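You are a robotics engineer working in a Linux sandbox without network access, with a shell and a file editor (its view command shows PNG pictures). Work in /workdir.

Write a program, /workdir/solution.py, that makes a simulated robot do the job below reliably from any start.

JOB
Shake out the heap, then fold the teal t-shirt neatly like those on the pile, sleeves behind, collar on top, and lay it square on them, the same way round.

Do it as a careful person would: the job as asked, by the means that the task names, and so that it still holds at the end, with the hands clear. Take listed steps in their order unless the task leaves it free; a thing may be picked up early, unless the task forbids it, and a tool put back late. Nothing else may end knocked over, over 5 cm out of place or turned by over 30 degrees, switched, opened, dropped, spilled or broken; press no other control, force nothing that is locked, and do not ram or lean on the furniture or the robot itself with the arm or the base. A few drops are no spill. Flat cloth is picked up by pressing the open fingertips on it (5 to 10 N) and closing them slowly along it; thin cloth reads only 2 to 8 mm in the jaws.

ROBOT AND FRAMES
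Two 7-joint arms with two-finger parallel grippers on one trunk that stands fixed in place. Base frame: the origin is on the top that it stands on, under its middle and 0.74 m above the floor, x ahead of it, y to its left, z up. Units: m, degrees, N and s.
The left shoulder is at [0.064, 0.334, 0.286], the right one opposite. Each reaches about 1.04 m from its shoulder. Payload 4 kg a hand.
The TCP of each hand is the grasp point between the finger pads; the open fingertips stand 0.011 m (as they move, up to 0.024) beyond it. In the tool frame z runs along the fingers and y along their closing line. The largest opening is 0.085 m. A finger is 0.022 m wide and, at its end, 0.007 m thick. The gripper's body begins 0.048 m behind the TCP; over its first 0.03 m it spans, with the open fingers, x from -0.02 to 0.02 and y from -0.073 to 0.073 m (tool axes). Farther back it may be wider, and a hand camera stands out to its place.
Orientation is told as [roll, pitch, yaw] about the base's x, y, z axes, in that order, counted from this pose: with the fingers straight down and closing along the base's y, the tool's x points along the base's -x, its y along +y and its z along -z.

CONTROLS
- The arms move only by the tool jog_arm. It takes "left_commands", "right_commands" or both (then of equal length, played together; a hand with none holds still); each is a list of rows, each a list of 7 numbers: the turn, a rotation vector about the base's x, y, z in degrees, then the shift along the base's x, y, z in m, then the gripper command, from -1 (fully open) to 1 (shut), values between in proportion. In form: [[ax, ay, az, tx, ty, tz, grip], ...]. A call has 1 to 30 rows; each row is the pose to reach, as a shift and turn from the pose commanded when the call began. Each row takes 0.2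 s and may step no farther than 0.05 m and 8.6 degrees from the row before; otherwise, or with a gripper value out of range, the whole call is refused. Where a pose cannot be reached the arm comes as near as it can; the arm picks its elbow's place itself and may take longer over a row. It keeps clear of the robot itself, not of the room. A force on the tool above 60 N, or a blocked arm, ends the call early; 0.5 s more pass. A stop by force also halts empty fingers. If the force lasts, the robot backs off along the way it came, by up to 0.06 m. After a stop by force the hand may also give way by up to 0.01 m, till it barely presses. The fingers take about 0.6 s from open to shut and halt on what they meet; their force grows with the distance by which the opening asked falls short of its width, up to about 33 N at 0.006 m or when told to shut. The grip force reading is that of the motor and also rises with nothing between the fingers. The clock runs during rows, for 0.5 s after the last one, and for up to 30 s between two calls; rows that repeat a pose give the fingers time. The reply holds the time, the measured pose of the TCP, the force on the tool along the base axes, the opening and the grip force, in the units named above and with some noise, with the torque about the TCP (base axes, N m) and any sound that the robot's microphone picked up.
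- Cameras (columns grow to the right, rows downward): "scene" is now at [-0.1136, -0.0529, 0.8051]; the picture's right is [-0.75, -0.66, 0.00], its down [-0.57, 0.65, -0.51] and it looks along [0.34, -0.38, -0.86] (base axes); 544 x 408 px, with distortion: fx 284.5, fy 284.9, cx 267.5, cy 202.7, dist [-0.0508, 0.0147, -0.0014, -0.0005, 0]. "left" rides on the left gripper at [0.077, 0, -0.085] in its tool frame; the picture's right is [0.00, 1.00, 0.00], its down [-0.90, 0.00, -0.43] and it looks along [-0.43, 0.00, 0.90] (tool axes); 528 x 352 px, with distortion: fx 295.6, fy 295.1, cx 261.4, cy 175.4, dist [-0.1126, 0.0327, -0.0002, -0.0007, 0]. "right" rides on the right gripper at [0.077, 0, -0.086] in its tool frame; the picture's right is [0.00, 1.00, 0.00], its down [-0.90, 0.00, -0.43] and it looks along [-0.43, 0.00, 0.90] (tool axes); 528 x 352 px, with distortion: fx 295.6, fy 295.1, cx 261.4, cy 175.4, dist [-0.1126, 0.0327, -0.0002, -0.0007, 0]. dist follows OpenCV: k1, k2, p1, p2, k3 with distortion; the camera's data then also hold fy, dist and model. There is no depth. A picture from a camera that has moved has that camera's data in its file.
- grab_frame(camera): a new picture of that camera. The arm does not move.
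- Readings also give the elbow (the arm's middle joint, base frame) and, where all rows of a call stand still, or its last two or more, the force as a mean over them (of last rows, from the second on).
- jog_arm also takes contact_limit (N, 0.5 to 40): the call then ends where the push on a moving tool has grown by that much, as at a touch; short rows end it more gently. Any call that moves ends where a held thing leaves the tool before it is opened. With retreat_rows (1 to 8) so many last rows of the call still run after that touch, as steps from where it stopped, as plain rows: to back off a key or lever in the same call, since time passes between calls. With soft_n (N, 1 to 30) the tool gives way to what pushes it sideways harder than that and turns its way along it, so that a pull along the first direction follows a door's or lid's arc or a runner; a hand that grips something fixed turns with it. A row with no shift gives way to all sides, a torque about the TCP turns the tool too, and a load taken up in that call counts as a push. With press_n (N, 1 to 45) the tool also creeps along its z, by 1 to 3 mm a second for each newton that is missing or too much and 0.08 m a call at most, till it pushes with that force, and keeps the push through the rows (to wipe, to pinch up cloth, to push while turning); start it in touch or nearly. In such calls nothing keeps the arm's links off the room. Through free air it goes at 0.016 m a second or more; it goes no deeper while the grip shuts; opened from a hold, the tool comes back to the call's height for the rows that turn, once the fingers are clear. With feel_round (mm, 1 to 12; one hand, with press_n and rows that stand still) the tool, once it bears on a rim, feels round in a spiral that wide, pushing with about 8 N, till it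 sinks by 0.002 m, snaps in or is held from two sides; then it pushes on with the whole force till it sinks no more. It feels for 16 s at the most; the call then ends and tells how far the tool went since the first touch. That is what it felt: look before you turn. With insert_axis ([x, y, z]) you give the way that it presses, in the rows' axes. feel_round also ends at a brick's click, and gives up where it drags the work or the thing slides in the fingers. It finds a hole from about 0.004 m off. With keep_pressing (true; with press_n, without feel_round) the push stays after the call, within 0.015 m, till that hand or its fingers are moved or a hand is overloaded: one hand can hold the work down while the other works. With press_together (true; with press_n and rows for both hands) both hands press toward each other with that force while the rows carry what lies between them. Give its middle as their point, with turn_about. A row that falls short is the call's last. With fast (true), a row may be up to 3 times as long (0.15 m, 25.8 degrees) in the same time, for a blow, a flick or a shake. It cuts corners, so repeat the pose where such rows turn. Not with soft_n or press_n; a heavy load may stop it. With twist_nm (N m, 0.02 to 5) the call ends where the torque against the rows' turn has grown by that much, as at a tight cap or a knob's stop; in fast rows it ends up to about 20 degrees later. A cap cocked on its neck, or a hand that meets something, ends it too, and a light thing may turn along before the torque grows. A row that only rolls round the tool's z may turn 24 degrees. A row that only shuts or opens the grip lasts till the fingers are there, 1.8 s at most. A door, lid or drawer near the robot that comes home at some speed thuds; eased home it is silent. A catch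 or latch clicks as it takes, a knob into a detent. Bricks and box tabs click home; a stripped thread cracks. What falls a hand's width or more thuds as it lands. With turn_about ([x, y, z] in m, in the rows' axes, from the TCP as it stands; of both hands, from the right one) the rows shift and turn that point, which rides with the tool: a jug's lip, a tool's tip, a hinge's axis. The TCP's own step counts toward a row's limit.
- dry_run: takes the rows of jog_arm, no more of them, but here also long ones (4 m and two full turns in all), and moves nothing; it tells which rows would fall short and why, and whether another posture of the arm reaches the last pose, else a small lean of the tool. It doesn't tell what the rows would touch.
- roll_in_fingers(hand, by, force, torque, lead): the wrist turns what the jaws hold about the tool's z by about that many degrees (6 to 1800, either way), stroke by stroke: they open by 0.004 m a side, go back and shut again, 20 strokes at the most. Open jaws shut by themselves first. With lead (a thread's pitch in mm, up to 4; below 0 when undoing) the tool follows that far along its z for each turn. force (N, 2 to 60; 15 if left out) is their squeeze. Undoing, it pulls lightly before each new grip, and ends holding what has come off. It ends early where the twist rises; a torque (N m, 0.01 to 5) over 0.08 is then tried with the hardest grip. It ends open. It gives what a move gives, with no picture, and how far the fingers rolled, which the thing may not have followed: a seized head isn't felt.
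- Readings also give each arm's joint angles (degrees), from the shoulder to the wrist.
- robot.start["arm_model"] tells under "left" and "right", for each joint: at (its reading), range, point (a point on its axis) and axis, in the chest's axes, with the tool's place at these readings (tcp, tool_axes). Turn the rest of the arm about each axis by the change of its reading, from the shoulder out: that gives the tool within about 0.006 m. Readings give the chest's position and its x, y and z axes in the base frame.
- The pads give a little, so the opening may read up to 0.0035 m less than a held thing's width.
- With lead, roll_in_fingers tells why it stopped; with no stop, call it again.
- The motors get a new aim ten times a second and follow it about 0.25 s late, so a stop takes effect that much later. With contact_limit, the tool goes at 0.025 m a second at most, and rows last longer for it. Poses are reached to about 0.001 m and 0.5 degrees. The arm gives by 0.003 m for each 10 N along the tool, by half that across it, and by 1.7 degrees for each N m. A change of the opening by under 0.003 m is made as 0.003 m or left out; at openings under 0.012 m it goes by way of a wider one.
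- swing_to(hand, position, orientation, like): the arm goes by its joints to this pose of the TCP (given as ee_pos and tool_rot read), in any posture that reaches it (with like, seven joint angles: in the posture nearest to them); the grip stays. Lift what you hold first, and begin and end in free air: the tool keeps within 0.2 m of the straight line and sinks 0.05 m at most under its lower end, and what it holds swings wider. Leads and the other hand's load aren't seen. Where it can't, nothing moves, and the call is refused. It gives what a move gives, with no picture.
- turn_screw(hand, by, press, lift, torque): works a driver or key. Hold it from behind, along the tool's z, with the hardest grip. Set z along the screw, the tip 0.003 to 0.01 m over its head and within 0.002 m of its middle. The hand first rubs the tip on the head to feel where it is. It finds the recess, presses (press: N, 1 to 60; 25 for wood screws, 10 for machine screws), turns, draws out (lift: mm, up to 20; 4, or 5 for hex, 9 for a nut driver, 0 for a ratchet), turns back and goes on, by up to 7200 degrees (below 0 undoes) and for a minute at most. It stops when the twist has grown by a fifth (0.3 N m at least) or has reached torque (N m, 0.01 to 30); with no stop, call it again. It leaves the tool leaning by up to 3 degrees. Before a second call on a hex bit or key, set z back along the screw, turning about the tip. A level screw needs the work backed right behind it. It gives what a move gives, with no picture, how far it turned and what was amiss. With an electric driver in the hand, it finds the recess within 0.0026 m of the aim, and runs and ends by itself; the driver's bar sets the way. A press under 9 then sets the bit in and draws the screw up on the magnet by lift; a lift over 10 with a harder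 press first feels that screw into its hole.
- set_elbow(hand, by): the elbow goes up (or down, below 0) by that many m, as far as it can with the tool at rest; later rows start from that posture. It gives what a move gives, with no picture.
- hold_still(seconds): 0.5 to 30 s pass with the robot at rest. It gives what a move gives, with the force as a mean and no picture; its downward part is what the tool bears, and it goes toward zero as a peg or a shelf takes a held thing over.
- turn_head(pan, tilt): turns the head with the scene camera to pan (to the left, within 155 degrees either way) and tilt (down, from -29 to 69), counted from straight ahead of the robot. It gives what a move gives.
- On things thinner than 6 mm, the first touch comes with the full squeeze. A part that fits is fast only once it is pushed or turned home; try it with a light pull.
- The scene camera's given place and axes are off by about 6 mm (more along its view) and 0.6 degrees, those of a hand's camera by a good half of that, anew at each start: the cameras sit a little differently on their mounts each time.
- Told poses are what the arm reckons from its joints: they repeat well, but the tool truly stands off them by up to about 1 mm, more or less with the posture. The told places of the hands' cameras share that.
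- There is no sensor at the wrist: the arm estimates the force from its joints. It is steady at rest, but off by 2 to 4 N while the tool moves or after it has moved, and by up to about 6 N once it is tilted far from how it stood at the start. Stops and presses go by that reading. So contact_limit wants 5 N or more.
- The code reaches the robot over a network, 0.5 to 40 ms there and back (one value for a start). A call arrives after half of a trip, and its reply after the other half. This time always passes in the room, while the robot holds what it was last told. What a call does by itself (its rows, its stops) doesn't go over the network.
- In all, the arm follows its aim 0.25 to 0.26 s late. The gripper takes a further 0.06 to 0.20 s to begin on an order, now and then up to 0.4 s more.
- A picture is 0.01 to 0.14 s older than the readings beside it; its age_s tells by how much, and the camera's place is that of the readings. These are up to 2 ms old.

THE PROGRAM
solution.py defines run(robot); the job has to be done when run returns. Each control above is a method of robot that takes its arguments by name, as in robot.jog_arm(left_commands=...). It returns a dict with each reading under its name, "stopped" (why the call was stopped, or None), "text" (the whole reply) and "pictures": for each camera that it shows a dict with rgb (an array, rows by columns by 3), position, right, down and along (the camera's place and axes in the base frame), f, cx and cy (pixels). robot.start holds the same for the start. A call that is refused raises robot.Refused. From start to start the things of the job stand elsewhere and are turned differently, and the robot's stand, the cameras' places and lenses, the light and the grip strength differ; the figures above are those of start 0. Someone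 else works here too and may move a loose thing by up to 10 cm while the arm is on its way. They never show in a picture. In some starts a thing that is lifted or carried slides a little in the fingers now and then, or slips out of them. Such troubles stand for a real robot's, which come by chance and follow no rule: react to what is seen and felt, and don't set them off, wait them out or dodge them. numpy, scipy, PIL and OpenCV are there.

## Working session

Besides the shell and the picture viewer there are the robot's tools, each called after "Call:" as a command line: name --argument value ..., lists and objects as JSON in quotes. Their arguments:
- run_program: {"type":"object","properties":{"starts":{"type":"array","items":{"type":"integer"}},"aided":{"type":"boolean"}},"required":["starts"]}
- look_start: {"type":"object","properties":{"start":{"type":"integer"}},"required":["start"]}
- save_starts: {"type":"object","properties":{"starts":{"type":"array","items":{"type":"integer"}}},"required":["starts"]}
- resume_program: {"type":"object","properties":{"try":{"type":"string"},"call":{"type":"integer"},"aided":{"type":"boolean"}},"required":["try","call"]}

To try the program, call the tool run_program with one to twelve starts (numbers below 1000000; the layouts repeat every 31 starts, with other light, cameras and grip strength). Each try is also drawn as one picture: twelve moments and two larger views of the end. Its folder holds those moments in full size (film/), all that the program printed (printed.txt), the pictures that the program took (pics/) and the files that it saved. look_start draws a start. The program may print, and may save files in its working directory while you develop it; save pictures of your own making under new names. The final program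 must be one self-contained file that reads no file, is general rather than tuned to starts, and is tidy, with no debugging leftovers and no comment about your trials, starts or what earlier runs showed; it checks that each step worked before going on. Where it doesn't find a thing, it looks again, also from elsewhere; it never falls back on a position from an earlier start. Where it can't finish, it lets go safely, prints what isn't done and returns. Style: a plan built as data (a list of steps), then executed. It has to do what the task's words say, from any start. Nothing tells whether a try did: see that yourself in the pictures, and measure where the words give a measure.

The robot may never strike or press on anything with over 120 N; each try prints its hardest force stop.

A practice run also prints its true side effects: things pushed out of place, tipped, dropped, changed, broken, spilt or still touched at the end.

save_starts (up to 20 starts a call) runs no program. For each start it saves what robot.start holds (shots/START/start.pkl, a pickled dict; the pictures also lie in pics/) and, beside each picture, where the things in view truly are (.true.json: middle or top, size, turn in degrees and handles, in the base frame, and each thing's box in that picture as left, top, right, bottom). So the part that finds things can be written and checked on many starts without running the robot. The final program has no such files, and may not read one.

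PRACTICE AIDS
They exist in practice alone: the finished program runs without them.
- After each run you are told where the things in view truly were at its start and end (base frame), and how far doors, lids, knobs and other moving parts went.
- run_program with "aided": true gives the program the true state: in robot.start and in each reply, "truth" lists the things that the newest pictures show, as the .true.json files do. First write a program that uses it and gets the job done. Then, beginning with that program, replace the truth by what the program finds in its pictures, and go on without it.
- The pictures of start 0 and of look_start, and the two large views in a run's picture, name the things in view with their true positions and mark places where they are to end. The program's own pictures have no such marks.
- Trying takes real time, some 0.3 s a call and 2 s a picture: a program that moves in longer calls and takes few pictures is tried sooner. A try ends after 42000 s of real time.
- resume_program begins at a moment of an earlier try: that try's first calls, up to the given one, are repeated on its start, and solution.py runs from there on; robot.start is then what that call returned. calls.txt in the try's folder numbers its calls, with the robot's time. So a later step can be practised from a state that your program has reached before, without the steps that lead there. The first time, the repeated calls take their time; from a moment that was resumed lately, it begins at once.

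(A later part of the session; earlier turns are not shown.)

```bash
cd /workdir/src; cat c_robot.py d_vision.py
```

```text
# ---------------------------------------------------------------- moving the robot

FULL_GAP = 0.085
PRESS, FIRM_GRIP, EMPTY_GAP = 7.0, 12.0, 0.0008


def grip_command(gap):
    return float(np.clip(1 - 2 * gap / FULL_GAP, -1, 1))


def other_hand(hand):
    return HANDS[1 - HANDS.index(hand)]


def stride(a, b, step, turn):
    """How many rows it takes from one pose to the next."""
    return max(norm(b[:3] - a[:3]) / step, norm(b[3:6] - a[3:6]) / turn)


def shaded(eye, points, balls, radii):
    """Which points some balls hide from an eye."""
    rays, offsets = unit(points - eye[..., None, :]), balls - eye[..., None, :]
    along = rays @ np.swapaxes(offsets, -1, -2)
    miss = (offsets ** 2).sum(-1)[..., None, :] - along ** 2
    return ((along > 0.15) & (miss < radii ** 2)).any(-1)


def view_poses(hand, points):
    """Poses from which a hand's camera looks down on some points, and their costs."""
    middle = (points.min(0) + points.max(0)) / 2
    home = unit(SHOULDER[hand][:2] - middle)
    yaw, height, shift = (v.ravel() for v in np.meshgrid(
        np.arange(0, 360, 20), (0.38, 0.44, 0.5, 0.56), (-0.07, 0, 0.07, 0.15, 0.25)))
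    eye = lifted(middle + shift[:, None] * home, height)
    lean = np.degrees(np.arctan2(shift, height))[:, None] * home - 18 * heading(yaw)
    poses = np.c_[eye, yaw, lean]
    axes = tool_axes(poses)
    poses[:, :3] -= axes @ HAND_CAMERA
    local = (lifted(points, 0.0) - eye[:, None]) @ axes @ HAND_CAMERA_AXES
    x, y = np.moveaxis(local[..., :2] / np.maximum(local[..., 2:], 1e-3), -1, 0)
    arm = Arm(hand, poses)
    hidden = ((np.abs(x) > 0.86) | (np.abs(y) > 0.56) | behind_fingers(x, y)
              | shaded(eye, lifted(points, 0.0), arm.balls, ARM_RADII))
    return poses, arm.strain() + 25 * hidden.mean(-1) + 7 * height + (shift / 0.09) ** 2


class Rig:
    """The robot, moved by poses and routes."""

    def __init__(self, robot):
        self.robot, self.state, self.pile = robot, dict(robot.start), None
        self.gap = {hand: self.state[hand + '_width'] for hand in HANDS}

    def call(self, name, **arguments):
        try:
            reply = getattr(self.robot, name)(**arguments)
        except self.robot.Refused as refusal:
            raise Trouble(f'the robot refused a move ({refusal})') from refusal
        self.state.update(reply)
        return reply

    def axes(self, hand):
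        turn = Rotation.from_euler('xyz', self.state[hand + '_tool_rot'], degrees=True)
        return turn.as_matrix() * [-1, 1, -1]

    def pose(self, hand):
        axes = self.axes(hand)
        lean = np.degrees(np.arccos(np.clip(-axes[2, 2], -1, 1))) * unit(-axes[:2, 2])
        pose = np.r_[self.state[hand + '_ee_pos'], 0, lean]
        x, y, _ = axes[:, 0] @ tool_axes(pose)
        pose[3] = -np.degrees(np.arctan2(y, x))
        roll = self.state[hand + '_joint angles'][6]
        return wound(hand, pose, -roll if hand == 'left' else roll)

    def holds(self, hand):
        return self.gap[hand] == 0 and self.state[hand + '_width'] > EMPTY_GAP

    def play(self, rows, **options):
        """Play rows of pose and gap for one or both hands; tells why it stopped, if it did."""
        count = len(next(iter(rows.values())))
        for part in np.array_split(np.arange(count), -(-count // 30)):
            commands = {}
            for hand, track in rows.items():
                turn = Rotation.from_matrix(tool_axes(track[part]) @ self.axes(hand).T)
                commands[hand + '_commands'] = np.c_[
                    turn.as_rotvec(degrees=True), track[part, :3] - self.state[hand + '_ee_pos'],
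                    [grip_command(gap) for gap in track[part, 6]]].tolist()
                self.gap[hand] = track[part[-1], 6]
            stopped = self.call('jog_arm', **commands, **options)['stopped']
            if stopped:
                return stopped
        return None

    def arrive(self, rows, **options):
        stopped = self.play(rows, **options)
        if stopped:
            raise Trouble(f'a move was stopped ({stopped})')
        for hand, track in rows.items():
            if norm(track[-1, :3] - self.state[hand + '_ee_pos']) > 0.02:
                raise Trouble(f'the {hand} hand fell short')

    def rows(self, route, first=0, last=None):
        """Rows from where the hands are through some keys of a route."""
        rows = {hand: [] for hand in route.keys}
        now = {hand: self.pose(hand) for hand in route.keys}
        for hand, pose in now.items():
            yaw = route.poses[hand][first, 3]
            pose[3] = yaw + wrap(pose[3] - yaw)
        for i in range(len(next(iter(route.keys.values()))))[first:last]:
            count = 1 + int(max(stride(now[hand], route.poses[hand][i], keys[i].step,
                                       180 * keys[i].step) for hand, keys in route.keys.items()))
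            for hand, keys in route.keys.items():
                way = np.linspace(now[hand], route.poses[hand][i], count + 1)[1:]
                rows[hand] += [np.r_[pose, keys[i].gap] for pose in way]
                now[hand] = way[-1]
        return {hand: np.array(track) for hand, track in rows.items()}

    def follow(self, route, first=0, last=None, **options):
        self.arrive(self.rows(route, first, last), **options)

    def rests(self, hand):
        """Poses at which an idle hand may wait, the present one first."""
        now, centre = self.pose(hand), SHOULDER[hand][:2]
        twist = np.clip(now[3] - bearing(now[:2] - centre), -100, 100)
        return np.array([now] + [[*(centre + 0.36 * heading(way)), 0.27, way + twist, 0, 0]
                                 for way in np.sign(centre[1]) * np.array([0, 30, 60, 90])])

    def rest_beside(self, hand, balls, extra=0.0):
        """The nearest rest that keeps a hand clear of the other arm's balls along a route."""
        rests = self.rests(hand)
        arm = Arm(hand, rests[:, None])
        room = gap_between(arm.balls, ARM_RADII, balls, ARM_RADII).min(-1)
        cost = ramp(room, 0.11, 0.04) + ramp(rests[:, 2], 0.1, 0.07) + extra
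        return rests[np.argmin(cost + 0.1 * np.arange(len(rests)))]

    def way_to(self, goals):
        """The cheapest of a few ways on which both empty hands get to their goals."""
        share = np.linspace(0, 1, 25)
        timings = {'with': share, 'before': np.minimum(2 * share, 1),
                   'after': np.maximum(2 * share - 1, 0)}
        ways, arms, costs = {}, {}, {}
        for hand, timing, arch in itertools.product(HANDS, timings, (0.0, 0.12)):
            way = sweep(hand, self.pose(hand), wound(hand, goals[hand]), timings[timing], arch)
            arms[hand, timing, arch] = arm = Arm(hand, way)
            ways[hand, timing, arch] = way
            costs[hand, timing, arch] = arm.strain(self.pile).sum() + 20 * arch + 2 * (timing != 'with')
        pairs = itertools.product(*([k for k in ways if k[0] == hand] for hand in HANDS))
        scored = {(a, b): costs[a] + costs[b] + arms[a].crowding(arms[b].balls).sum()
                  for a, b in pairs}
        best = min(scored, key=scored.get)
        room = gap_between(arms[best[0]].balls, ARM_RADII, arms[best[1]].balls, ARM_RADII)
        return {k[0]: ways[k] for k in best}, room.min() > min(0.02, room[0], room[-1]) - 0.005

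    def travel(self, goals, gaps):
        """Take the empty hands to two poses, by way of their rests if they would meet."""
        ways, clear = self.way_to(goals)
        if not clear:
            self.glide(self.way_to({hand: self.rests(hand)[2] for hand in HANDS})[0], gaps)
            ways, clear = self.way_to(goals)
        if not clear:
            raise Trouble("the arms are in each other's way")
        self.glide(ways, gaps)

    def glide(self, ways, gaps):
        """Run along ways briskly, easing in and out."""
        strides = np.max([[stride(a, b, 0.085, 20) for a, b in zip(way, way[1:])]
                          for way in ways.values()], 0)
        gone = np.r_[0, np.cumsum(strides + 1e-6)]
        share = np.linspace(0, 1, int(1.15 * gone[-1]) + 3)[1:]
        at = gone[-1] * (share - 0.15 * np.sin(2 * np.pi * share) / (2 * np.pi))
        self.arrive({hand: np.column_stack([np.interp(at, gone, column) for column in way.T]
                                           + [np.full(len(at), gaps.get(hand, self.gap[hand]))])
                     for hand, way in ways.items()}, fast=True)

    def approach(self, route):
        """Go to a route's first keys; a hand with no part in it waits out of the way."""
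        if route.cost > 4 * TOO_HARD:
            raise Trouble('the cloth lies where the hands cannot get at it')
        goals = {hand: poses[0] for hand, poses in route.poses.items()}
        for hand in set(HANDS) - set(goals):
            busy = other_hand(hand)
            goals[hand] = self.rest_beside(hand, Arm(busy, route.poses[busy]).balls)
        self.travel(goals, {hand: keys[0].gap for hand, keys in route.keys.items()})

    def work_fingers(self, hands, gaps, rise=0.0, **options):
        rows = [[0, 0, 0, 0, 0, rise, grip_command(gap)] for gap in gaps]
        self.call('jog_arm', **{hand + '_commands': rows for hand in hands}, **options)
        self.gap.update({hand: gaps[-1] for hand in hands})

    def pinch(self, route):
        """Come down from a route's first keys, press the fingertips on the cloth and close."""
        hands = list(route.keys)
        self.follow(route, 1, 2)
        self.work_fingers(hands, [self.gap[hands[0]]] * 3 + [0.0], press_n=PRESS)
        weak = [hand for hand in hands if self.state[hand + '_gripper_force'] < FIRM_GRIP]
        if weak:
            self.work_fingers(weak, [0.0, 0.011, 0.0], rise=0.004)
        for hand in hands:
            if not self.holds(hand):
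                raise Trouble(f'the {hand} hand caught no cloth')

    def picture(self, camera):
        data = self.call('grab_frame', camera=camera)['pictures'][camera]
        balls = np.vstack([Arm(hand, self.pose(hand)).balls for hand in HANDS] + [BODY_BALLS[:, :3]])
        return Picture(data, balls, np.r_[ARM_RADII, ARM_RADII, BODY_BALLS[:, 3]], camera in HANDS)

    def stand_over(self, points, shun=None):
        """Bring the hand camera with the best view of some points above them; tells whose."""
        options = []
        for hand in HANDS:
            poses, cost = view_poses(hand, points)
            now = self.pose(hand)
            cost = cost + norm(poses[:, :3] - now[:3]) + 6 * (hand == shun)
            cost += np.abs(Arm(hand, poses).twist - Arm(hand, now).twist) / 150
            options.append((cost.min(), hand, poses[cost.argmin()]))
        _, hand, pose = min(options, key=lambda option: option[0])
        idle, eye = other_hand(hand), pose[:3] + tool_axes(pose) @ HAND_CAMERA
        hidden = shaded(eye, lifted(points, 0.0), Arm(idle, self.rests(idle)).balls, ARM_RADII + 0.03)
        rest = self.rest_beside(idle, Arm(hand, pose[None]).balls, 30 * hidden.mean(-1))
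        self.travel({hand: pose, idle: rest}, {hand: FULL_GAP})
        return hand


# ---------------------------------------------------------------- seeing

CLOTH_HEIGHT = 0.008        # of a lying edge, as seen from above


def disc(radius):
    return cv2.getStructuringElement(cv2.MORPH_ELLIPSE, (2 * radius + 1,) * 2)


def morph(mask, operation, radius):
    return cv2.morphologyEx(mask.astype(np.uint8), operation, disc(radius)) > 0


def behind_fingers(x, y):
    """Which rays of a hand camera may end on its open fingers."""
    return ((y > 0.10 + 0.6 * np.maximum(np.abs(x) - 0.49, 0))
            & (np.abs(x) > 0.28 + 0.45 * np.maximum(y - 0.28, 0)))


class Picture:
    """A camera's picture, and which of its pixels aren't covered by the robot."""

    def __init__(self, data, balls, radii, on_hand):
        self.data, self.position = data, np.array(data['position'])
        self.axes = np.array([data['right'], data['down'], data['along']]).T
        self.rgb = np.ascontiguousarray(data['rgb']).astype(np.float32)
        height, width = self.rgb.shape[:2]
        self.clear = np.zeros((height, width), np.float32)
        self.clear[2:-2, 2:-2] = 1
        depths = (balls - self.position) @ self.axes[:, 2]
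        for pixel, depth, radius in zip(self.pixels(balls), depths, radii):
            if depth > 0.15 and pixel[0] > -9999:
                size = data['f'] * radius / depth
                cv2.circle(self.clear, (int(pixel[0]), int(pixel[1])), int(1.15 * size), 0, -1)
        if on_hand:
            rows, columns = np.indices((height, width))
            self.clear[behind_fingers((columns - data['cx']) / data['f'],
                                      (rows - data['cy']) / data['f'])] = 0

    def pixels(self, points):
        data, local = self.data, (points - self.position) @ self.axes
        x, y = np.moveaxis(local[..., :2] / np.maximum(local[..., 2:], 1e-3), -1, 0)
        k1, k2, p1, p2, k3 = data.get('dist', np.zeros(5))
        r = x * x + y * y
        grown = 1 + r * (k1 + r * (k2 + r * k3))
        u = data['f'] * (x * grown + 2 * p1 * x * y + p2 * (r + 2 * x * x)) + data['cx']
        v = data.get('fy', data['f']) * (y * grown + p1 * (r + 2 * y * y) + 2 * p2 * x * y) + data['cy']
        return np.where((r < 2.2)[..., None], np.stack([u, v], -1), -9999).astype(np.float32)


class TopView:
    """A picture redrawn from above on a level plane, in a frame's rows (s) and columns (t)."""

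    def __init__(self, picture, frame, height=CLOTH_HEIGHT, half=0.42, cell=0.002):
        self.picture, self.frame, self.height, self.cell = picture, frame, height, cell
        self.ticks = np.arange(-half, half, cell)
        self.xy = frame.at(self.ticks[:, None], self.ticks[None, :])
        pixels = picture.pixels(lifted(self.xy, height))
        self.rgb = cv2.remap(picture.rgb, pixels, None, cv2.INTER_LINEAR)
        self.clear = cv2.remap(picture.clear, pixels, None, cv2.INTER_NEAREST) > 0
        self.inside = cv2.remap(np.ones_like(picture.clear), pixels, None, cv2.INTER_LINEAR) > 0.99
        red, green, blue = np.moveaxis(np.log(cv2.GaussianBlur(self.rgb, (0, 0), 0.8) + 6), -1, 0)
        self.green_over_red, self.green_over_blue = green - red, green - blue

    def teal(self):
        """Cells of the shirts' colour, cut halfway between that and what lies around it."""
        cool = (self.green_over_red > 0.3) & (np.abs(self.green_over_blue) < 0.4) & self.inside
        core = morph(cool, cv2.MORPH_ERODE, max(1, round(0.012 / self.cell)))
        if not core.any():
            return core
        depth, hue = np.median(self.green_over_red[core]), np.median(self.green_over_blue[core])
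        near = np.abs(self.green_over_blue - hue) < 0.3
        teal = (self.green_over_red > max(0.4 * depth, 0.2)) & near & self.inside
        return morph(teal, cv2.MORPH_OPEN, max(1, round(0.004 / self.cell)))

    def pieces(self, mask, least=0.002):
        """The connected parts of a mask that have some area, largest first."""
        labels, _ = ndimage.label(mask)
        areas = np.bincount(labels.ravel())[1:] * self.cell ** 2
        return [labels == i + 1 for i in np.argsort(-areas) if areas[i] > least]

    def garments(self):
        """Teal cloth, parted into the things that it makes up, largest first."""
        teal = self.teal()
        cores = morph(ndimage.binary_fill_holes(teal), cv2.MORPH_ERODE, round(0.03 / self.cell))
        cores, _ = ndimage.label(morph(cores, cv2.MORPH_DILATE, round(0.012 / self.cell)))
        joined_up, _ = ndimage.label(teal)
        nearest = cores[tuple(ndimage.distance_transform_edt(
            cores == 0, return_distances=False, return_indices=True))]
        parts = [(nearest == i) & np.isin(joined_up, joined_up[(cores == i) & teal])
                 for i in range(1, cores.max() + 1)]
        return sorted(parts, key=lambda part: -part.sum())

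    def print_on(self, teal):
        """The patches of other colours on teal cloth."""
        closed = ndimage.binary_fill_holes(morph(teal, cv2.MORPH_CLOSE, round(0.024 / self.cell)))
        return morph(closed & ~teal & self.clear, cv2.MORPH_OPEN, round(0.01 / self.cell))

    def area(self, mask):
        return mask.sum() * self.cell ** 2

    def covered_by(self, box, margin):
        """The cells that a box stands on or hides."""
        eye, covered = self.picture.position, False
        for z in (self.height, box.top / 2, box.top):
            seen = eye[:2] + (self.xy - eye[:2]) * (eye[2] - z) / (eye[2] - self.height)
            covered = covered | (box.outside(seen) < margin)
        return covered

    def outline(self, mask):
        """The edge of a mask's largest part, anticlockwise, about a cell from point to point."""
        contours, _ = cv2.findContours(mask.astype(np.uint8), cv2.RETR_EXTERNAL, cv2.CHAIN_APPROX_NONE)
        columns, rows = max(contours, key=cv2.contourArea)[:, 0].T
        points = ndimage.gaussian_filter1d(self.xy[rows, columns], 1.2, axis=0, mode='wrap')
        x, y = points.T
        return points if (x * np.roll(y, -1) - y * np.roll(x, -1)).sum() > 0 else points[::-1]

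    def sample(self, mask, xy):
        index = np.round((np.stack(self.frame.of(xy)) - self.ticks[0]) / self.cell).astype(int)
        return mask[tuple(np.clip(index, 0, len(self.ticks) - 1))]


@dataclass
class Corner:
    point: np.ndarray
    inward: np.ndarray
    angle: float


def corners(outline, reach=11):
    """The outward corners of an outline."""
    before, after = (unit(np.roll(outline, shift, 0) - outline) for shift in (reach, -reach))
    angle = (bearing(before) - bearing(after)) % 360
    sharp = (angle == ndimage.minimum_filter1d(angle, 2 * reach, mode='wrap')) & (angle < 150)
    return [Corner(outline[i], unit(before[i] + after[i]), angle[i]) for i in np.flatnonzero(sharp)]


def fit_box(outline, angle, swing=10):
    """The rectangle whose sides run closest along an outline, at about the given angle."""
    def fit(way):
        s, t = Frame(np.zeros(2), way).of(outline)
        ends, spread = [], 0.0
        for along, across in ((s, t), (t, s)):
            middle = np.abs(across - (across.max() + across.min()) / 2) < 0.38 * np.ptp(across)
            high = along > (along.max() + along.min()) / 2
            for side in (along[middle & ~high], along[middle & high]):
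                side = side if len(side) else along
                ends.append(np.median(side))
                spread += np.abs(side - ends[-1]).sum()
        centre = Frame(np.zeros(2), way).at(np.mean(ends[:2]), np.mean(ends[2:]))
        return spread, Box(centre, way, ends[1] - ends[0], ends[3] - ends[2])
    return min((fit(angle + turn) for turn in np.arange(-swing, swing + 0.1, 0.5)),
               key=lambda pair: pair[0])[1]


def table_edges(picture, angle):
    """The rectangle at this angle whose edges best part the wooden top from the floor."""
    view = TopView(picture, Frame(np.zeros(2), angle), 0.0, half=1.1, cell=0.005)
    red_less, blue_less = view.green_over_red, view.green_over_blue
    yellow = blue_less + 1.5 * red_less
    teal = morph((red_less > 0.45) & view.inside, cv2.MORPH_OPEN, 2)
    ring = morph(teal, cv2.MORPH_DILATE, 10) & ~morph(teal, cv2.MORPH_DILATE, 3) & view.inside
    wood = np.percentile(blue_less[ring], 80)
    wooden = (blue_less > wood - 0.22) & (red_less < 0.12) & view.inside
    beyond = view.inside & (red_less < 0.15)
    steps = {}
    for axis, sign in itertools.product((0, 1), (-1, 1)):
        def moved(image, cells):
            return np.roll(image, sign * cells, axis)
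        step = (moved(yellow, 2) + moved(yellow, 3) - moved(yellow, -2) - moved(yellow, -3)) / 2
        step = np.clip(step, -0.12, 0.12) * (
            moved(wooden, 2) & moved(wooden, 3) & moved(beyond, -2) & moved(beyond, -3)
            & (moved(blue_less, -2) > wood / 3))
        steps[axis, sign] = step.T if axis else step
    cells, middle = np.argwhere(teal), len(view.ticks) // 2
    cells = cells[np.abs(cells - np.median(cells, 0)).max(1) < 72]
    inner_low = np.minimum(np.percentile(cells, 3, axis=0), middle - 12).astype(int)
    inner_high = np.maximum(np.percentile(cells, 97, axis=0) - 4, middle + 12).astype(int)
    low, high, support = np.maximum(inner_low - 32, 0), inner_high + 16, np.zeros((2, 2))
    for axis in (0, 1) * 3:
        down, up = (steps[axis, sign][:, low[1 - axis]:high[1 - axis]].sum(1) for sign in (-1, 1))
        low[axis] = 5 + np.argmax(down[5:inner_low[axis]])
        high[axis] = inner_high[axis] + np.argmax(up[inner_high[axis]:-5])
        support[:, axis] = down[low[axis]], up[high[axis]]
    ends = view.ticks[np.array([low, high])]
    unseen = support.argmin()           # the far end of the table is out of sight
    ends.flat[unseen] = -0.27 if unseen < 2 else 0.27
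    return (support.sum() - support.min(),
            Box(view.frame.at(*ends.mean(0)), angle, *(ends[1] - ends[0])))


def find_table(picture):
    def best(angles):
        return max((table_edges(picture, angle) for angle in angles), key=lambda pair: pair[0])[1]
    return best(best(np.arange(-44, 46, 2.0)).angle + np.arange(-1.5, 1.6, 0.5))


def span(values, places, place):
    """The least and the most of an outline's values at a place across it."""
    near = np.abs(places - place) <= max(0.004, np.abs(places - place).min())
    return values[near].min(), values[near].max()


def level_of(first, second, xy):
    """The height at which two pictures agree best about what lies at some places."""
    def mismatch(height):
        colours = [cv2.remap(picture.rgb, picture.pixels(lifted(xy[None], height)), None, cv2.INTER_LINEAR)[0]
                   for picture in (first, second)]
        hues = [colour / (colour.sum(-1, keepdims=True) + 1) for colour in colours]
        return (hues[0] - hues[1]).var(0).sum()
    return min(np.arange(0.0, 0.12, 0.001), key=mismatch)
```

```bash
cd /workdir/src; cat e_routes.py f_steps.py g_plan.py z_dev.py v0.py build.sh
```

```text
# ---------------------------------------------------------------- routes
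# A flat shirt's frame has its origin at the neck, with s running to the hem.

SHIRT_LENGTH, BODY_HALF, SLEEVE_HALF = 0.43, 0.16, 0.195
SLEEVE_AT = 0.11                            # s of the sleeves' tips
HEM_HOLD, SLEEVE_HOLD = 0.305, 0.40         # between the hands, with the cloth taut
PINCH_GAP = 0.045
TIP_HEIGHT = 0.03                           # of the TCP, with the fingertips just clear


class Tune:
    side_lean, side_rise, side_bias, side_gap, side_z, side_sweep = 30, 0.05, 0.0, 0.022, 0.012, 0.03
    hem_turn, side_pull = 90, 0.005
    half_lean, half_rise, half_gap, half_pinch, half_bias = 40, 0.09, 0.022, 0.045, 0.0
    carry_inset, carry_gap, carry_lean, carry_two = 0.015, 0.045, 0, False


def ground(pile, xy, margin=0.0):
    return pile.top if pile.outside(xy) < margin else 0.0


def pinch_keys(xy, yaw, height=0.0, hover=0.10, slack=0.0, gap=PINCH_GAP):
    return [Key(lifted(xy, height + z), yaw, gap, freedom='pinch', slack=slack)
            for z in (hover, TIP_HEIGHT)]


def release_keys(last, gap, away=(0.0, 0.0)):
    opened = replace(last, gap=gap)
    return [opened] + [replace(opened, point=last.point + lifted(away, z)) for z in (0.0, 0.085)]


def hold_keys(holds, step=0.045):
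    """Keys for both hands from rows of middle x, y, z, the way faced and the hands' distance."""
    keys = {hand: [] for hand in HANDS}
    for *middle, facing, distance in holds:
        for hand, side in zip(HANDS, (0.5, -0.5)):
            point = middle + lifted(side * distance * heading(facing + 90), 0.0)
            keys[hand].append(Key(point, facing + 90, step=step))
    return keys


def blend(start, goal):
    """Holds that lead from one to another in short strides, turning the short way."""
    change = np.array(goal, float) - start
    change[3] = wrap(change[3])
    count = int(max(norm(change[:3]) / 0.16, abs(change[3]) / 40)) + 1
    return [start + change * (i + 1) / count for i in range(count)]


def joined(*parts):
    return {hand: [key for part in parts for key in part[hand]] for hand in parts[0]}


@dataclass
class Lay:
    """Laying a hanging shirt down along a frame, from where its low end first touches."""
    frame: Frame
    forward: bool       # whether the hands move the way that they face
    drop: float         # how far the shirt hangs down
    run: float          # how far the hands travel
    width: float
    cost: float = 0.0

    def facing(self):
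        return self.frame.angle + (0 if self.forward else 180)

    def lift_keys(self, grips, hover, slack):
        """Pinch two points (the left hand's first) and raise the shirt by them till it hangs."""
        line = grips[0] - grips[1]
        raised = np.array([*np.mean(grips, 0), 0.15, bearing(line) - 90, norm(line)])
        hang = [*self.frame.at(0.08), self.drop + 0.045, self.facing(), norm(line)]
        pinches = {hand: pinch_keys(xy, bearing(line), 0.0, hover, slack)
                   for hand, xy in zip(HANDS, grips)}
        rising = {hand: [replace(track[0], slack=0.7 * slack)]
                  for hand, track in hold_keys([raised]).items()}
        return joined(pinches, rising, hold_keys(blend(raised, hang)))

    def lay_keys(self, pile, near=0.0):
        facing = near + wrap(self.facing() - near)
        holds = [[*self.frame.at(0.0), self.drop + 0.04, facing, self.width]]
        for share in (0, 0.25, 0.5, 0.77, 1):
            height = (self.drop + 0.01) * (1 - share) + 0.035 * share ** 3
            holds.append([*self.frame.at(share * self.run), height, facing, self.width])
        keys = hold_keys(holds, step=0.04)
        for track in keys.values():
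            for key in track:
                key.point[2] = max(key.point[2], ground(pile, key.point[:2], 0.03) + 0.035)
            track += release_keys(track[-1], 0.035)
        return keys

    def route(self, grips, pile, hover, slack):
        """The whole way from the pinch to letting go, and how many of its keys are the lift."""
        lift = self.lift_keys(grips, hover, slack)
        keys = joined(lift, self.lay_keys(pile, lift['left'][-1].yaw - 90))
        return solve(keys, pile), len(lift['left'])


def fold_keys(start, goal, yaw, heights, rise, lean, gap, sweep, pinch_gap=PINCH_GAP):
    """Pinch an edge, carry it over in an arch and let it go with the wrist leaning ahead."""
    keys = pinch_keys(start, yaw, heights[0], gap=pinch_gap)
    ahead = unit(goal - start)
    for share, up in ((0.08, 0.45), (0.3, 0.88), (0.55, 1.0), (0.82, 0.62), (1, 0)):
        z = TIP_HEIGHT + heights[0] + share * (heights[1] - heights[0]) + up * rise
        keys.append(Key(lifted(start + share * (goal - start), z), yaw,
                        lean=share * lean * ahead, step=0.03))
    return keys + release_keys(keys[-1], gap, sweep * ahead)


def side_tracks(flat, side, sleeve, hem, pile):
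    """Fold a side onto the back by its sleeve and its hem corner, both given as (s, t)."""
    tracks = []
    for (s, t), reach, turn, pull in ((sleeve, abs(sleeve[1]), 0, -Tune.side_pull),
                                      (hem, max(abs(hem[1]), BODY_HALF - 0.018), Tune.hem_turn, Tune.side_pull)):
        start = flat.at(s, t)
        goal = flat.at(s + pull, side * (pile.width - reach + Tune.side_bias))
        heights = ground(pile, start, 0.012), ground(pile, goal, 0.02) + Tune.side_z
        tracks.append(fold_keys(start, goal, flat.angle + turn, heights, Tune.side_rise,
                                Tune.side_lean, Tune.side_gap, Tune.side_sweep))
    return tracks


def half_tracks(flat, length, pile):
    """Fold the collar half onto the hem half by the shoulders."""
    tracks, inset = [], Tune.half_pinch / 2 + 0.008
    for t in np.array([1, -1]) * (pile.width / 2 - 0.02):
        start, goal = flat.at(inset, t), flat.at(length + 0.025 - inset + Tune.half_bias, t)
        heights = ground(pile, start), ground(pile, goal, 0.05) + 0.022
        tracks.append(fold_keys(start, goal, flat.angle + 90, heights, Tune.half_rise,
                                Tune.half_lean, Tune.half_gap, 0.035, Tune.half_pinch))
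    return tracks


def carry_tracks(folded, pile):
    """Lift the folded shirt by its fold and draw it over the pile, collar end first."""
    length, along = folded.length, heading(folded.angle)
    grip = folded.at(Tune.carry_inset - length / 2)
    base, top = ground(pile, grip, 0.01), length + pile.top + 0.05
    apart = 0.15 if Tune.carry_two else 0.0
    raised = np.array([*(grip + 0.7 * length * along), top, folded.angle, apart])
    holds = [np.array([*(grip + 0.15 * length * along), base + 0.45 * length, folded.angle, apart]), raised]
    holds += blend(raised, [*pile.at(pile.length / 2 + 0.025), top, pile.angle, apart])
    end = Tune.carry_inset - pile.length / 2
    for s, z in ((pile.length / 2, length - 0.01), (0.0, 0.62 * length), (end + 0.03, 0.075), (end, 0.042)):
        holds.append([*pile.at(s), pile.top + z, holds[-1][3], apart])
    tracks = []
    for hand, side in zip(HANDS[:1 + Tune.carry_two], (0.5, -0.5)):
        keys = pinch_keys(grip + side * apart * heading(folded.angle + 90), folded.angle + 90,
                          base + 0.008, gap=Tune.carry_gap)
        keys += [replace(key, step=0.03) for key in hold_keys(holds)[hand]]
        for key, share in zip(keys[-3:], (0.4, 0.8, 1)):
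            key.lean = -share * Tune.carry_lean * heading(pile.angle)
        tracks.append(keys + release_keys(keys[-1], 0.025, -0.03 * heading(pile.angle) * (Tune.carry_lean > 0)))
    return tracks


# ---------------------------------------------------------------- where to lay the shirt

def mirrored(points):
    return np.array([(s, side * t) for s, t in points for side in (1, -1)])


FLAT_OUTLINE = mirrored([(0, 0.055), (0.04, 0.13), (0.09, 0.18), (0.15, 0.19), (0.22, 0.16),
                         (0.29, 0.16), (0.36, 0.16), (0.43, 0.16), (0.43, 0.06), (0.3, 0.05),
                         (0.15, 0.05)])
FLAT_GRIPS = mirrored([(0.03, 0.075), (0.11, 0.175), (0.41, 0.14), (0.41, 0.04)])
SHAKEN_RUN = 0.31
SHAKEN_OUTLINE = mirrored([(0.03, 0.15), (0.03, 0.05), (0.12, 0.16), (0.15, 0.05), (0.22, 0.17),
                           (0.31, 0.2), (0.31, 0.07)])
SHAKEN_GRIPS = mirrored([(0.05, 0.13), (0.31, 0.2)])


class Places:
    """Frames all over the table, in rows that follow the pile, with what speaks against each."""

    def __init__(self, table, pile, outline, grips, forward):
        ticks = np.arange(-45, 46) * 0.02
        origins = pile.at(ticks[:, None], ticks[None, :]).reshape(-1, 2)
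        origins = origins[(table.outside(origins) < 0.02) & (origins[:, 0] > 0) & (norm(origins) < 0.8)]
        angles = wrap(pile.angle + np.arange(0, 360, 10))
        self.origins = np.repeat(origins, len(angles), 0)
        self.angles = np.tile(angles, len(origins))
        middle = Frame(self.origins, self.angles).at(outline[:, 0].mean())
        askew = np.abs(wrap(self.angles + (0 if forward else 180) - 0.5 * bearing(middle)))
        keep = (askew < 85) & (table.outside(middle) < -0.1) & (middle[:, 0] > 0.1)
        self.origins, self.angles = self.origins[keep], self.angles[keep]
        cloth, held = self.points(outline), self.points(grips)
        reach = np.stack([norm(held - SHOULDER[hand][:2]) for hand in HANDS])
        self.cost = ((askew[keep] / 70) ** 2 + (norm(middle[keep] - [0.42, 0]) / 0.3) ** 2
                     + ramp(table.outside(cloth), -0.04, 0.04).sum(-1)
                     + sum(ramp(norm(cloth - post[:2]) - post[2], 0.05, 0).sum(-1) for post in POSTS)
                     + (ramp(reach, 0.3, 0.13) + ramp(reach, 0.55, 0.75)).min(0).sum(-1)
                     + 0.3 * ramp(reach, 0.6, 0.95).max(0).sum(-1)
                     + ramp(norm(held), 0.18, 0.09).sum(-1))

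    def points(self, local):
        return Frame(self.origins[:, None], self.angles[:, None]).at(*local.T)

    def best(self, count):
        """Some of the cheapest frames that aren't much alike, with their costs."""
        cost, found = self.cost.copy(), []
        while len(found) < count and np.isfinite(cost).any():
            i = cost.argmin()
            found.append((Frame(self.origins[i], self.angles[i]), cost[i]))
            cost[(norm(self.origins - self.origins[i]) < 0.03)
                 & (np.abs(wrap(self.angles - self.angles[i])) < 15)] = np.inf
        return found


def cheapest(candidates, cost_of):
    """The candidate with the least sum of its given and its worked out cost."""
    best, least = None, np.inf
    for candidate, cost in candidates:
        if cost < least:
            cost += cost_of(candidate, least - cost)
            if cost < least:
                best, least = candidate, cost
    return best, least


def plan_flat_lay(table, pile, forward):
    """Where to fold: clear of the pile if there is room, else with the hem half square on it."""
    places = Places(table, pile, FLAT_OUTLINE, FLAT_GRIPS, forward)
    nearest = pile.outside(places.points(FLAT_OUTLINE)).min(-1)
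    s, t = pile.of(places.points(np.array([[SHIRT_LENGTH, 0.0]]))[:, 0])
    on_pile = (6 + (wrap(places.angles - pile.angle) / 9) ** 2 + (t / 0.018) ** 2
               + ((s - pile.length / 2 + 0.02) / 0.04) ** 2)
    places.cost += np.minimum(ramp(nearest, 0.06, 0.025), on_pile)

    def lay_at(frame):
        return Lay(frame, forward, SHIRT_LENGTH, SHIRT_LENGTH, HEM_HOLD)

    def effort(frame, enough):
        cost = solve(lay_at(frame).lay_keys(pile), pile).cost
        for tracks in [half_tracks(frame, SHIRT_LENGTH, pile)] + [
                side_tracks(frame, side, (SLEEVE_AT, side * 0.175), (0.41, side * 0.14), pile)
                for side in (1, -1)]:
            if cost < enough:
                cost += 0.5 * solve_either(tracks, pile).cost
        return cost

    frame, cost = cheapest(places.best(8), effort)
    return frame and replace(lay_at(frame), cost=cost)


def plan_shaken_lay(table, pile):
    """Where to lay the shaken shirt so that its low edge trails on the bare table."""
    candidates = []
    for forward in (True, False):
        places = Places(table, pile, SHAKEN_OUTLINE, SHAKEN_GRIPS, forward)
        edge = places.points(SHAKEN_OUTLINE[:2])
        places.cost += (ramp(pile.outside(edge), 0.09, 0.035).sum(-1)
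                        + ramp(table.outside(edge), -0.06, -0.01).sum(-1)
                        + 0.5 * (pile.outside(places.points(SHAKEN_OUTLINE)) < 0.03).sum(-1))
        candidates += [(Lay(frame, forward, 0.31, SHAKEN_RUN, SLEEVE_HOLD), cost)
                       for frame, cost in places.best(5)]

    def effort(lay, _):
        grips = lay.frame.at(0.05, np.array([0.12, -0.12]) * (1 if lay.forward else -1))
        pinches = {hand: pinch_keys(xy, lay.facing() + 90, slack=30) for hand, xy in zip(HANDS, grips)}
        return solve(lay.lay_keys(pile), pile).cost + solve(pinches, pile).cost

    lay, cost = cheapest(sorted(candidates, key=lambda pair: pair[1]), effort)
    return lay and replace(lay, cost=cost)


# ---------------------------------------------------------------- the steps

STRETCH_FORCE = 5.0
SHAKE = [(0.05, 0.015), (-0.06, -0.03)] * 2 + [(0.0, 0.0)] * 3      # ahead and up, row by row
PRINT_AREA = 0.002                          # this much of the print shows that the front is up


def ring(middle, radius):
    return middle + radius * heading(np.arange(0, 360, 30))


def bounds(points, margin):
    """Points round a cloud of points, a margin out from it."""
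    ways = heading(np.arange(0, 360, 30))
    return points[(points @ ways.T).argmax(0)] + margin * ways


class Job:
    """What is known of the scene, and the steps that the plan is made of."""

    def __init__(self, robot):
        self.rig = Rig(robot)
        self.table = self.pile = None
        self.around = None          # points round the shirt, as last seen or laid
        self.lays = {}              # where to lay it, by purpose
        self.flat, self.length = None, SHIRT_LENGTH

    # ---- looking

    def look(self, points, angle=0.0, height=CLOTH_HEIGHT, shun=None):
        hand = self.rig.stand_over(points, shun)
        middle = (points.min(0) + points.max(0)) / 2
        return TopView(self.rig.picture(hand), Frame(middle, angle), height), hand

    def survey(self):
        """Find the table and all teal cloth with the head's camera; gives points round the cloth."""
        rig = self.rig
        pan, tilt = rig.state['head pan, tilt']
        for turn in (None, 0, 50, -50, 100, -100):
            if turn is not None:
                rig.travel({hand: rig.rests(hand)[-1] for hand in HANDS}, {})
                rig.call('turn_head', pan=float(np.clip(pan + turn, -150, 150)), tilt=tilt)
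            picture = rig.picture('scene')
            view = TopView(picture, Frame(np.zeros(2), 0.0), 0.02, half=1.0, cell=0.005)
            cloth = np.any([np.zeros_like(view.clear)] + view.pieces(view.teal()), 0)
            if view.area(cloth) > 0.025 and norm(np.ptp(view.xy[cloth], axis=0)) > 0.3:
< truncated lines 313-341 >
...H_DILATE, 4)])
        else:
            top = self.pile.top
        view = TopView(view.picture, view.frame, top)
        whole, printed = self.pile_in(view, near)
        to_collar = view.xy[whole].mean(0) - view.xy[printed].mean(0)
        self.pile = rig.pile = replace(fit_box(view.outline(whole), bearing(to_collar), 20), top=top)
        self.lays.clear()

    def shirt_in(self, view):
        """The loose shirt's cells, print included, and those of its print."""
        pile = view.covered_by(self.pile, 0.012)
        teal = view.teal()
        parts = [part for part in view.pieces(teal) if view.area(part & ~pile) > 0.004]
        if not parts:
            raise Trouble("I can't see the shirt", 'find')
        printed = view.print_on(parts[0])
        return ndimage.binary_fill_holes(parts[0] | printed), printed

    def look_at_shirt(self, angle=0.0):
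        """A view of the whole shirt, taken anew from elsewhere if some of it is hidden."""
        shun = None
        for _ in range(3):
            view, hand = self.look(self.around, angle, shun=shun)
            shirt, printed = self.shirt_in(view)
            loose = shirt & ~view.covered_by(self.pile, 0.012)
            self.around = bounds(view.xy[loose], 0.03)
            rim = morph(loose, cv2.MORPH_DILATE, 3) & ~morph(shirt, cv2.MORPH_DILATE, 1)
            if (~view.clear[rim]).mean() < 0.15:
                break
            shun = hand if shun is None else None
        return view, shirt, printed

    def free_corners(self, view, shirt):
        beside = ~view.covered_by(self.pile, 0.02)
        return [corner for corner in corners(view.outline(shirt)) if view.sample(beside, corner.point)]

    # ---- handling

    def lay_for(self, purpose):
        if purpose not in self.lays:
            self.lays[purpose] = (plan_shaken_lay(self.table, self.pile) if purpose == 'shaken' else
                                  plan_flat_lay(self.table, self.pile, purpose == 'forward'))
        return self.lays[purpose]

    def hold(self):
        """The middle between the hands, the way that they face and their distance."""
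        left, right = (self.rig.pose(hand)[:3] for hand in HANDS)
        return np.array([*(left + right) / 2, bearing(left - right) - 90, norm(left - right)])

    def route_on(self, keys):
        """A route that goes on from where the hands are, with the cameras on the same sides."""
        for hand, track in keys.items():
            pose = self.rig.pose(hand)
            turn = 180 * round((pose[3] - track[0].yaw) / 180)
            here = Key(pose[:3], pose[3], lean=pose[4:], freedom='fixed')
            keys[hand] = [here] + [replace(key, yaw=key.yaw + turn) for key in track]
        return solve(keys, self.pile, turns=(0,))

    def stretch(self, most):
        """Draw the hands apart till the cloth is taut; gives the hold."""
        hold = self.hold()
        self.rig.play(self.rig.rows(self.route_on(hold_keys([[*hold[:4], most]])), 1),
                      contact_limit=STRETCH_FORCE)
        if not all(self.rig.holds(hand) for hand in HANDS):
            raise Trouble('the shirt slipped out as it was drawn taut')
        return self.hold()

    def shake(self, hold, slack):
        rows = {}
        for hand, inward in zip(HANDS, (-slack / 2, slack / 2)):
            moves = [lifted(Frame(np.zeros(2), hold[3]).at(ahead, inward), up) for ahead, up in SHAKE]
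            rows[hand] = np.r_[self.rig.pose(hand), 0] + np.pad(moves, ((0, 0), (0, 4)))
        self.rig.arrive(rows, fast=True)

    def shake_and_lay(self, lay, route, lift_count):
        """Pick the shirt up by two points, draw it taut, shake it and lay it down."""
        rig = self.rig
        rig.approach(route)
        rig.pinch(route)
        self.around = bounds(lay.frame.at(*FLAT_OUTLINE.T * [[lay.run / SHIRT_LENGTH], [1]]), 0.04)
        rig.follow(route, 2, lift_count)
        hold = self.stretch(lay.width + 0.1)
        self.shake(hold, 0.012)
        lay = replace(lay, width=hold[4] - 0.008)
        rig.follow(self.route_on(lay.lay_keys(self.pile, hold[3])), 1)
        return hold[4]

    def run_tracks(self, tracks):
        """Pinch and move along tracks: together if both hands can, else one after the other."""
        together = solve_either(tracks, self.pile)
        routes = [together]
        if together.cost > 1.5 * TOO_HARD and len(tracks) > 1:
            routes = [solve_either([track], self.pile) for track in tracks]
        for route in routes:
            self.rig.approach(route)
            self.rig.pinch(route)
            self.rig.follow(route, 2)

    # ---- steps

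    def find(self):
        cloth = self.survey()
        view, _ = self.look(cloth, height=0.03)
        _, printed = self.pile_in(view, self.pile.origin if self.pile else view.frame.origin)
        self.measure_pile(view.xy[printed].mean(0))
        self.around = bounds(view.xy[self.shirt_in(view)[0] & ~view.covered_by(self.pile, 0.025)], 0.04)
        for purpose in ('shaken', 'forward'):
            self.lay_for(purpose)

    def shake_out(self):
        view, shirt, _ = self.look_at_shirt()
        lay = self.lay_for('shaken')
        pairs = sorted(itertools.combinations(self.free_corners(view, shirt), 2),
                       key=lambda pair: -norm(pair[0].point - pair[1].point))
        grips = np.array([corner.point + 0.013 * corner.inward for corner in pairs[0]])
        route, count = min((lay.route(order, self.pile, 0.15, 60) for order in (grips, grips[::-1])),
                           key=lambda option: option[0].cost)
        self.shake_and_lay(lay, route, count)

    def spread(self):
        laid = self.lay_for('shaken').frame
        view, shirt, printed = self.look_at_shirt(laid.angle)
        outline = view.outline(shirt)
        s, t = laid.of(outline)
        low = s < s.min() + 0.12
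        hem = np.array([outline[low][np.argmax(side * t[low] - 1.3 * s[low])] for side in (1, -1)])
        across = unit(hem[0] - hem[1])
        inward = heading(bearing(across) - 90)
        grips = hem + 0.018 * inward + np.outer([-0.022, 0.022], across)
        front = inward if view.area(printed) > PRINT_AREA else -inward
        options = []
        for order in (grips, grips[::-1]):
            forward = heading(bearing(order[0] - order[1]) - 90) @ front > 0
            if options and options[0][0] < 2 * TOO_HARD:
                break
            lay = self.lay_for('forward' if forward else 'backward')
            if lay:
                route, count = lay.route(order, self.pile, 0.10, 20)
                options.append((route.cost + lay.cost, lay, route, count))
        _, lay, route, count = min(options, key=lambda option: option[0])
        self.shake_and_lay(lay, route, count)
        self.flat = lay.frame

    def measure_flat(self):
        view, shirt, printed = self.look_at_shirt(self.flat.angle)
        outline = view.outline(shirt)
        for _ in range(2):
            s, t = self.flat.of(outline)
            s = s - s.min()
            stations = np.r_[0.012, 0.02, np.arange(0.23, 0.39, 0.02)]
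            middles = [np.mean(span(t, s, station)) for station in stations]
            slope, offset = np.polyfit(stations, middles, 1)
            self.flat = Frame(self.flat.at(self.flat.of(outline)[0].min(), offset),
                              self.flat.angle + np.degrees(np.arctan(slope)))
        s, t = self.flat.of(outline)
        self.length = np.mean([span(s, t, side)[1] for side in (0.11, -0.11)])
        self.outline = outline
        widths = np.array([np.ptp(span(t, s, station)) for station in (0.06, 0.12, 0.25, 0.3, 0.37)])
        if self.length < 0.38 or (widths < [0.22, 0.31, 0.27, 0.26, 0.25]).any():
            raise Trouble("the shirt doesn't lie flat", 'spread')
        if view.area(printed & ~view.covered_by(self.pile, 0.0)) > PRINT_AREA:
            raise Trouble('the shirt lies face up', 'spread')

    def fold_side(self, side):
        s, t = self.flat.of(self.outline)
        corner = np.argmax(np.where(side * t > 0.1, s + side * t, -1))
        hem = s[corner] - 0.02, t[corner] - side * 0.017
        sleeve = SLEEVE_AT, side * (np.max(side * np.array(span(t, s, SLEEVE_AT))) - 0.018)
        self.run_tracks(side_tracks(self.flat, side, sleeve, hem, self.pile))
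        view, shirt, _ = self.look_at_shirt(self.flat.angle)
        self.outline = view.outline(shirt)

    def fold_half(self):
        s, t = self.flat.of(self.outline)
        self.flat = Frame(self.flat.at(s.min()), self.flat.angle)
        self.run_tracks(half_tracks(self.flat, self.length, self.pile))
        self.around = ring(self.flat.at(0.77 * self.length), 0.17)

    def lay_on_pile(self):
        view, shirt, printed = self.look_at_shirt(self.flat.angle)
        folded = fit_box(view.outline(morph(shirt, cv2.MORPH_CLOSE, 12)), self.flat.angle)
        self.run_tracks(carry_tracks(folded, self.pile))

    def check(self):
        self.look(ring(self.pile.origin, 0.17), self.pile.angle, self.pile.top + 0.02)


# ---------------------------------------------------------------- the plan

@dataclass
class Step:
    name: str
    aim: str
    action: object
    arguments: tuple = ()


PLAN = [
    Step('find', 'find the heap and the pile', Job.find),
    Step('shake', 'shake out the heap', Job.shake_out),
    Step('spread', 'lay the shirt out face down', Job.spread),
    Step('measure', 'see that it lies flat', Job.measure_flat),
    Step('left side', 'fold one side and its sleeve onto the back', Job.fold_side, (1,)),
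    Step('right side', 'fold the other side and its sleeve onto the back', Job.fold_side, (-1,)),
    Step('half', 'fold it in half, collar on top', Job.fold_half),
    Step('stack', 'lay it square on the pile', Job.lay_on_pile),
    Step('check', 'see that it lies square on the pile', Job.check),
]


def run(robot):
    job = Job(robot)
    try:
        for step in PLAN:
            step.action(job, *step.arguments)
    except Trouble as trouble:
        print(f'Not done: {step.aim}: {trouble}')

# ================================================================ DEV
import time, traceback
_LOG=open('log.txt','w',buffering=1); _T0=time.time(); _JOB=[None]; _N=[0]; _STEP=['']
def _r(x):
    if isinstance(x,np.ndarray): return np.round(x,3).tolist()
    if isinstance(x,(float,np.floating)): return round(float(x),3)
    return x
def log(*a):
    t=_JOB[0].rig.state['time_s'] if _JOB[0] else 0
    print('%6.1f %5.0f'%(t,time.time()-_T0),*[_r(x) for x in a],file=_LOG)
def _hands(rig):
    return ' '.join('%s w%.4f g%.0f z%.3f F%s'%(h[0],rig.state[h+'_width'],rig.state[h+'_gripper_force'],rig.state[h+'_ee_pos'][2],rig.state[h+'_contact_force']) for h in HANDS)
_call=Rig.call
def _call2(self,name,**a):
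    out=_call(self,name,**a)
    if out.get('stopped'): log('   STOP',name,out['stopped'][:120])
    for l in out.get('text','').split('\n'):
        if 'out of reach' in l or 'sound' in l or 'heard' in l or 'short' in l: log('   NOTE',l[:200])
    if name=='jog_arm':
        for h in HANDS:
            e=norm(Arm(h,self.pose(h)).elbow-self.state[h+'_elbow'])
            if e>0.13 and h+'_commands' in a: log('   elbow off',h,e,'twist',round(float(Arm(h,self.pose(h)).twist)),self.state[h+'_joint angles'])
    if name=='grab_frame':
        for t in out.get('truth') or []:
            if t['name']=='teal t-shirt': log('   truth own',t['own_corners'],'neck',t['neck'],'top',t['top_z'],'open',t['lies_open'])
    return out
Rig.call=_call2
def _after(cls,name,f):
    g=getattr(cls,name)
    def w(self,*a,**k):
        out=g(self,*a,**k); f(self,out,*a,**k); return out
    setattr(cls,name,w)
_after(Rig,'work_fingers',lambda s,o,*a,**k:log('   fingers',_hands(s)))
_after(Job,'stretch',lambda s,o,*a:log('   taut',o[4],_hands(s.rig)))
_after(Job,'measure_pile',lambda s,o,*a:log('   pile',s.pile.origin,s.pile.angle,s.pile.length,s.pile.width,s.pile.top))
_app=Rig.approach
def _app2(self,route):
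    log('   route %.1f'%route.cost,*['%s at %s yaw %.0f lean %.0f/%.0f'%(h[0],_r(p[1,:2]),p[1,3],norm(p[1,4:]),norm(p[:,4:]).max()) for h,p in route.poses.items()])
    if _JOB[0] is not None and getattr(_JOB[0],'_view',None) is not None:
        v,name=_JOB[0]._view; im=cv2.imread(name)
        if im is not None:
            for h,p in route.poses.items():
                def px(xy): return tuple(int(round((v.ticks[-1]-c)/v.cell)) for c in v.frame.of(xy)[::-1])
                d=0.022*heading(p[1,3]+90); cv2.line(im,px(p[1,:2]-d),px(p[1,:2]+d),(0,0,255) if h=='left' else (255,0,255),1)
                cv2.circle(im,px(p[1,:2]),2,(0,0,255),-1)
            cv2.imwrite(name,im)
    return _app(self,route)
Rig.approach=_app2
def _saved(job,out,*a,**k):
    v=out[0]; _N[0]+=1; name='v%02d_%s.png'%(_N[0],_STEP[0].replace(' ',''))
    im=v.rgb[...,::-1].astype(np.uint8).copy(); im[~v.clear]//=2
    if job.pile is not None: im[(np.abs(job.pile.outside(v.xy))<0.001)&(np.indices(im.shape[:2]).sum(0)%6<2)]=(0,255,255)
    cv2.imwrite(name,im[::-1,::-1]); job._view=(v,name); log('   look',name,out[1],'eye',v.picture.position)
_after(Job,'look',_saved)
def _widths(job,*a,**k):
    s,t=job.flat.of(job.outline)
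    log('   outline s',s.min(),s.max(),'len',job.length,' '.join('%.2f:%d/%d'%(st,*np.round(1000*np.array(span(t,s,st)))) for st in (0.03,0.06,0.12,0.18,0.24,0.3,0.36,0.4)))
_after(Job,'fold_side',_widths); _after(Job,'measure_flat',_widths)
for _s in PLAN:
    def _mk(st):
        def act(job,*a):
            _JOB[0]=job; _STEP[0]=st.name; log('STEP',st.name)
            try: return getattr(job,name)(*a)
            except Trouble as e: log('TROUBLE',e,'->',e.then,_hands(job.rig)); raise
            except Exception: log(traceback.format_exc()); raise
        name=st.action.__name__; return act
    _s.action=_mk(_s)
_IDS=@IDS@
def which(robot):
    v=np.array(robot.start['left_ee_pos']+robot.start['right_ee_pos'])
    return min(_IDS,key=lambda s:np.abs(np.array(_IDS[s])-v).sum())
_run=run
def run(robot):
    if 'variant' in globals(): variant(which(robot))
    _run(robot); log('END')
def variant(s):
    del PLAN[2:]
    def stop(self,lay,route,count):
        self.rig.approach(route); self.rig.picture('left'); self.rig.picture('right')
        log('lays',{k:(_r(v.frame.origin),_r(v.frame.angle),v.forward,_r(v.cost)) for k,v in self.lays.items() if v})
    Job.shake_and_lay=stop
#!/bin/bash
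# build.sh            -> clean solution.py ; build.sh dev [variant.py] -> with logging
cd /workdir/src
cat a_head.py b_arm.py c_robot.py d_vision.py e_routes.py f_steps.py g_plan.py > /tmp/sol.py
if [ "$1" = dev ]; then
python3 - "$2" <<'P'
import sys
ids=open('/workdir/dev/ids.py').read().split('\n')[0][4:]
open('/tmp/sol.py','a').write(open('z_dev.py').read().replace('@IDS@',ids)+(open(sys.argv[1]).read() if sys.argv[1] else ''))
P
fi
cp /tmp/sol.py ../solution.py; python3 -m py_compile ../solution.py && wc -l ../solution.py; rm -rf ../__pycache__
```

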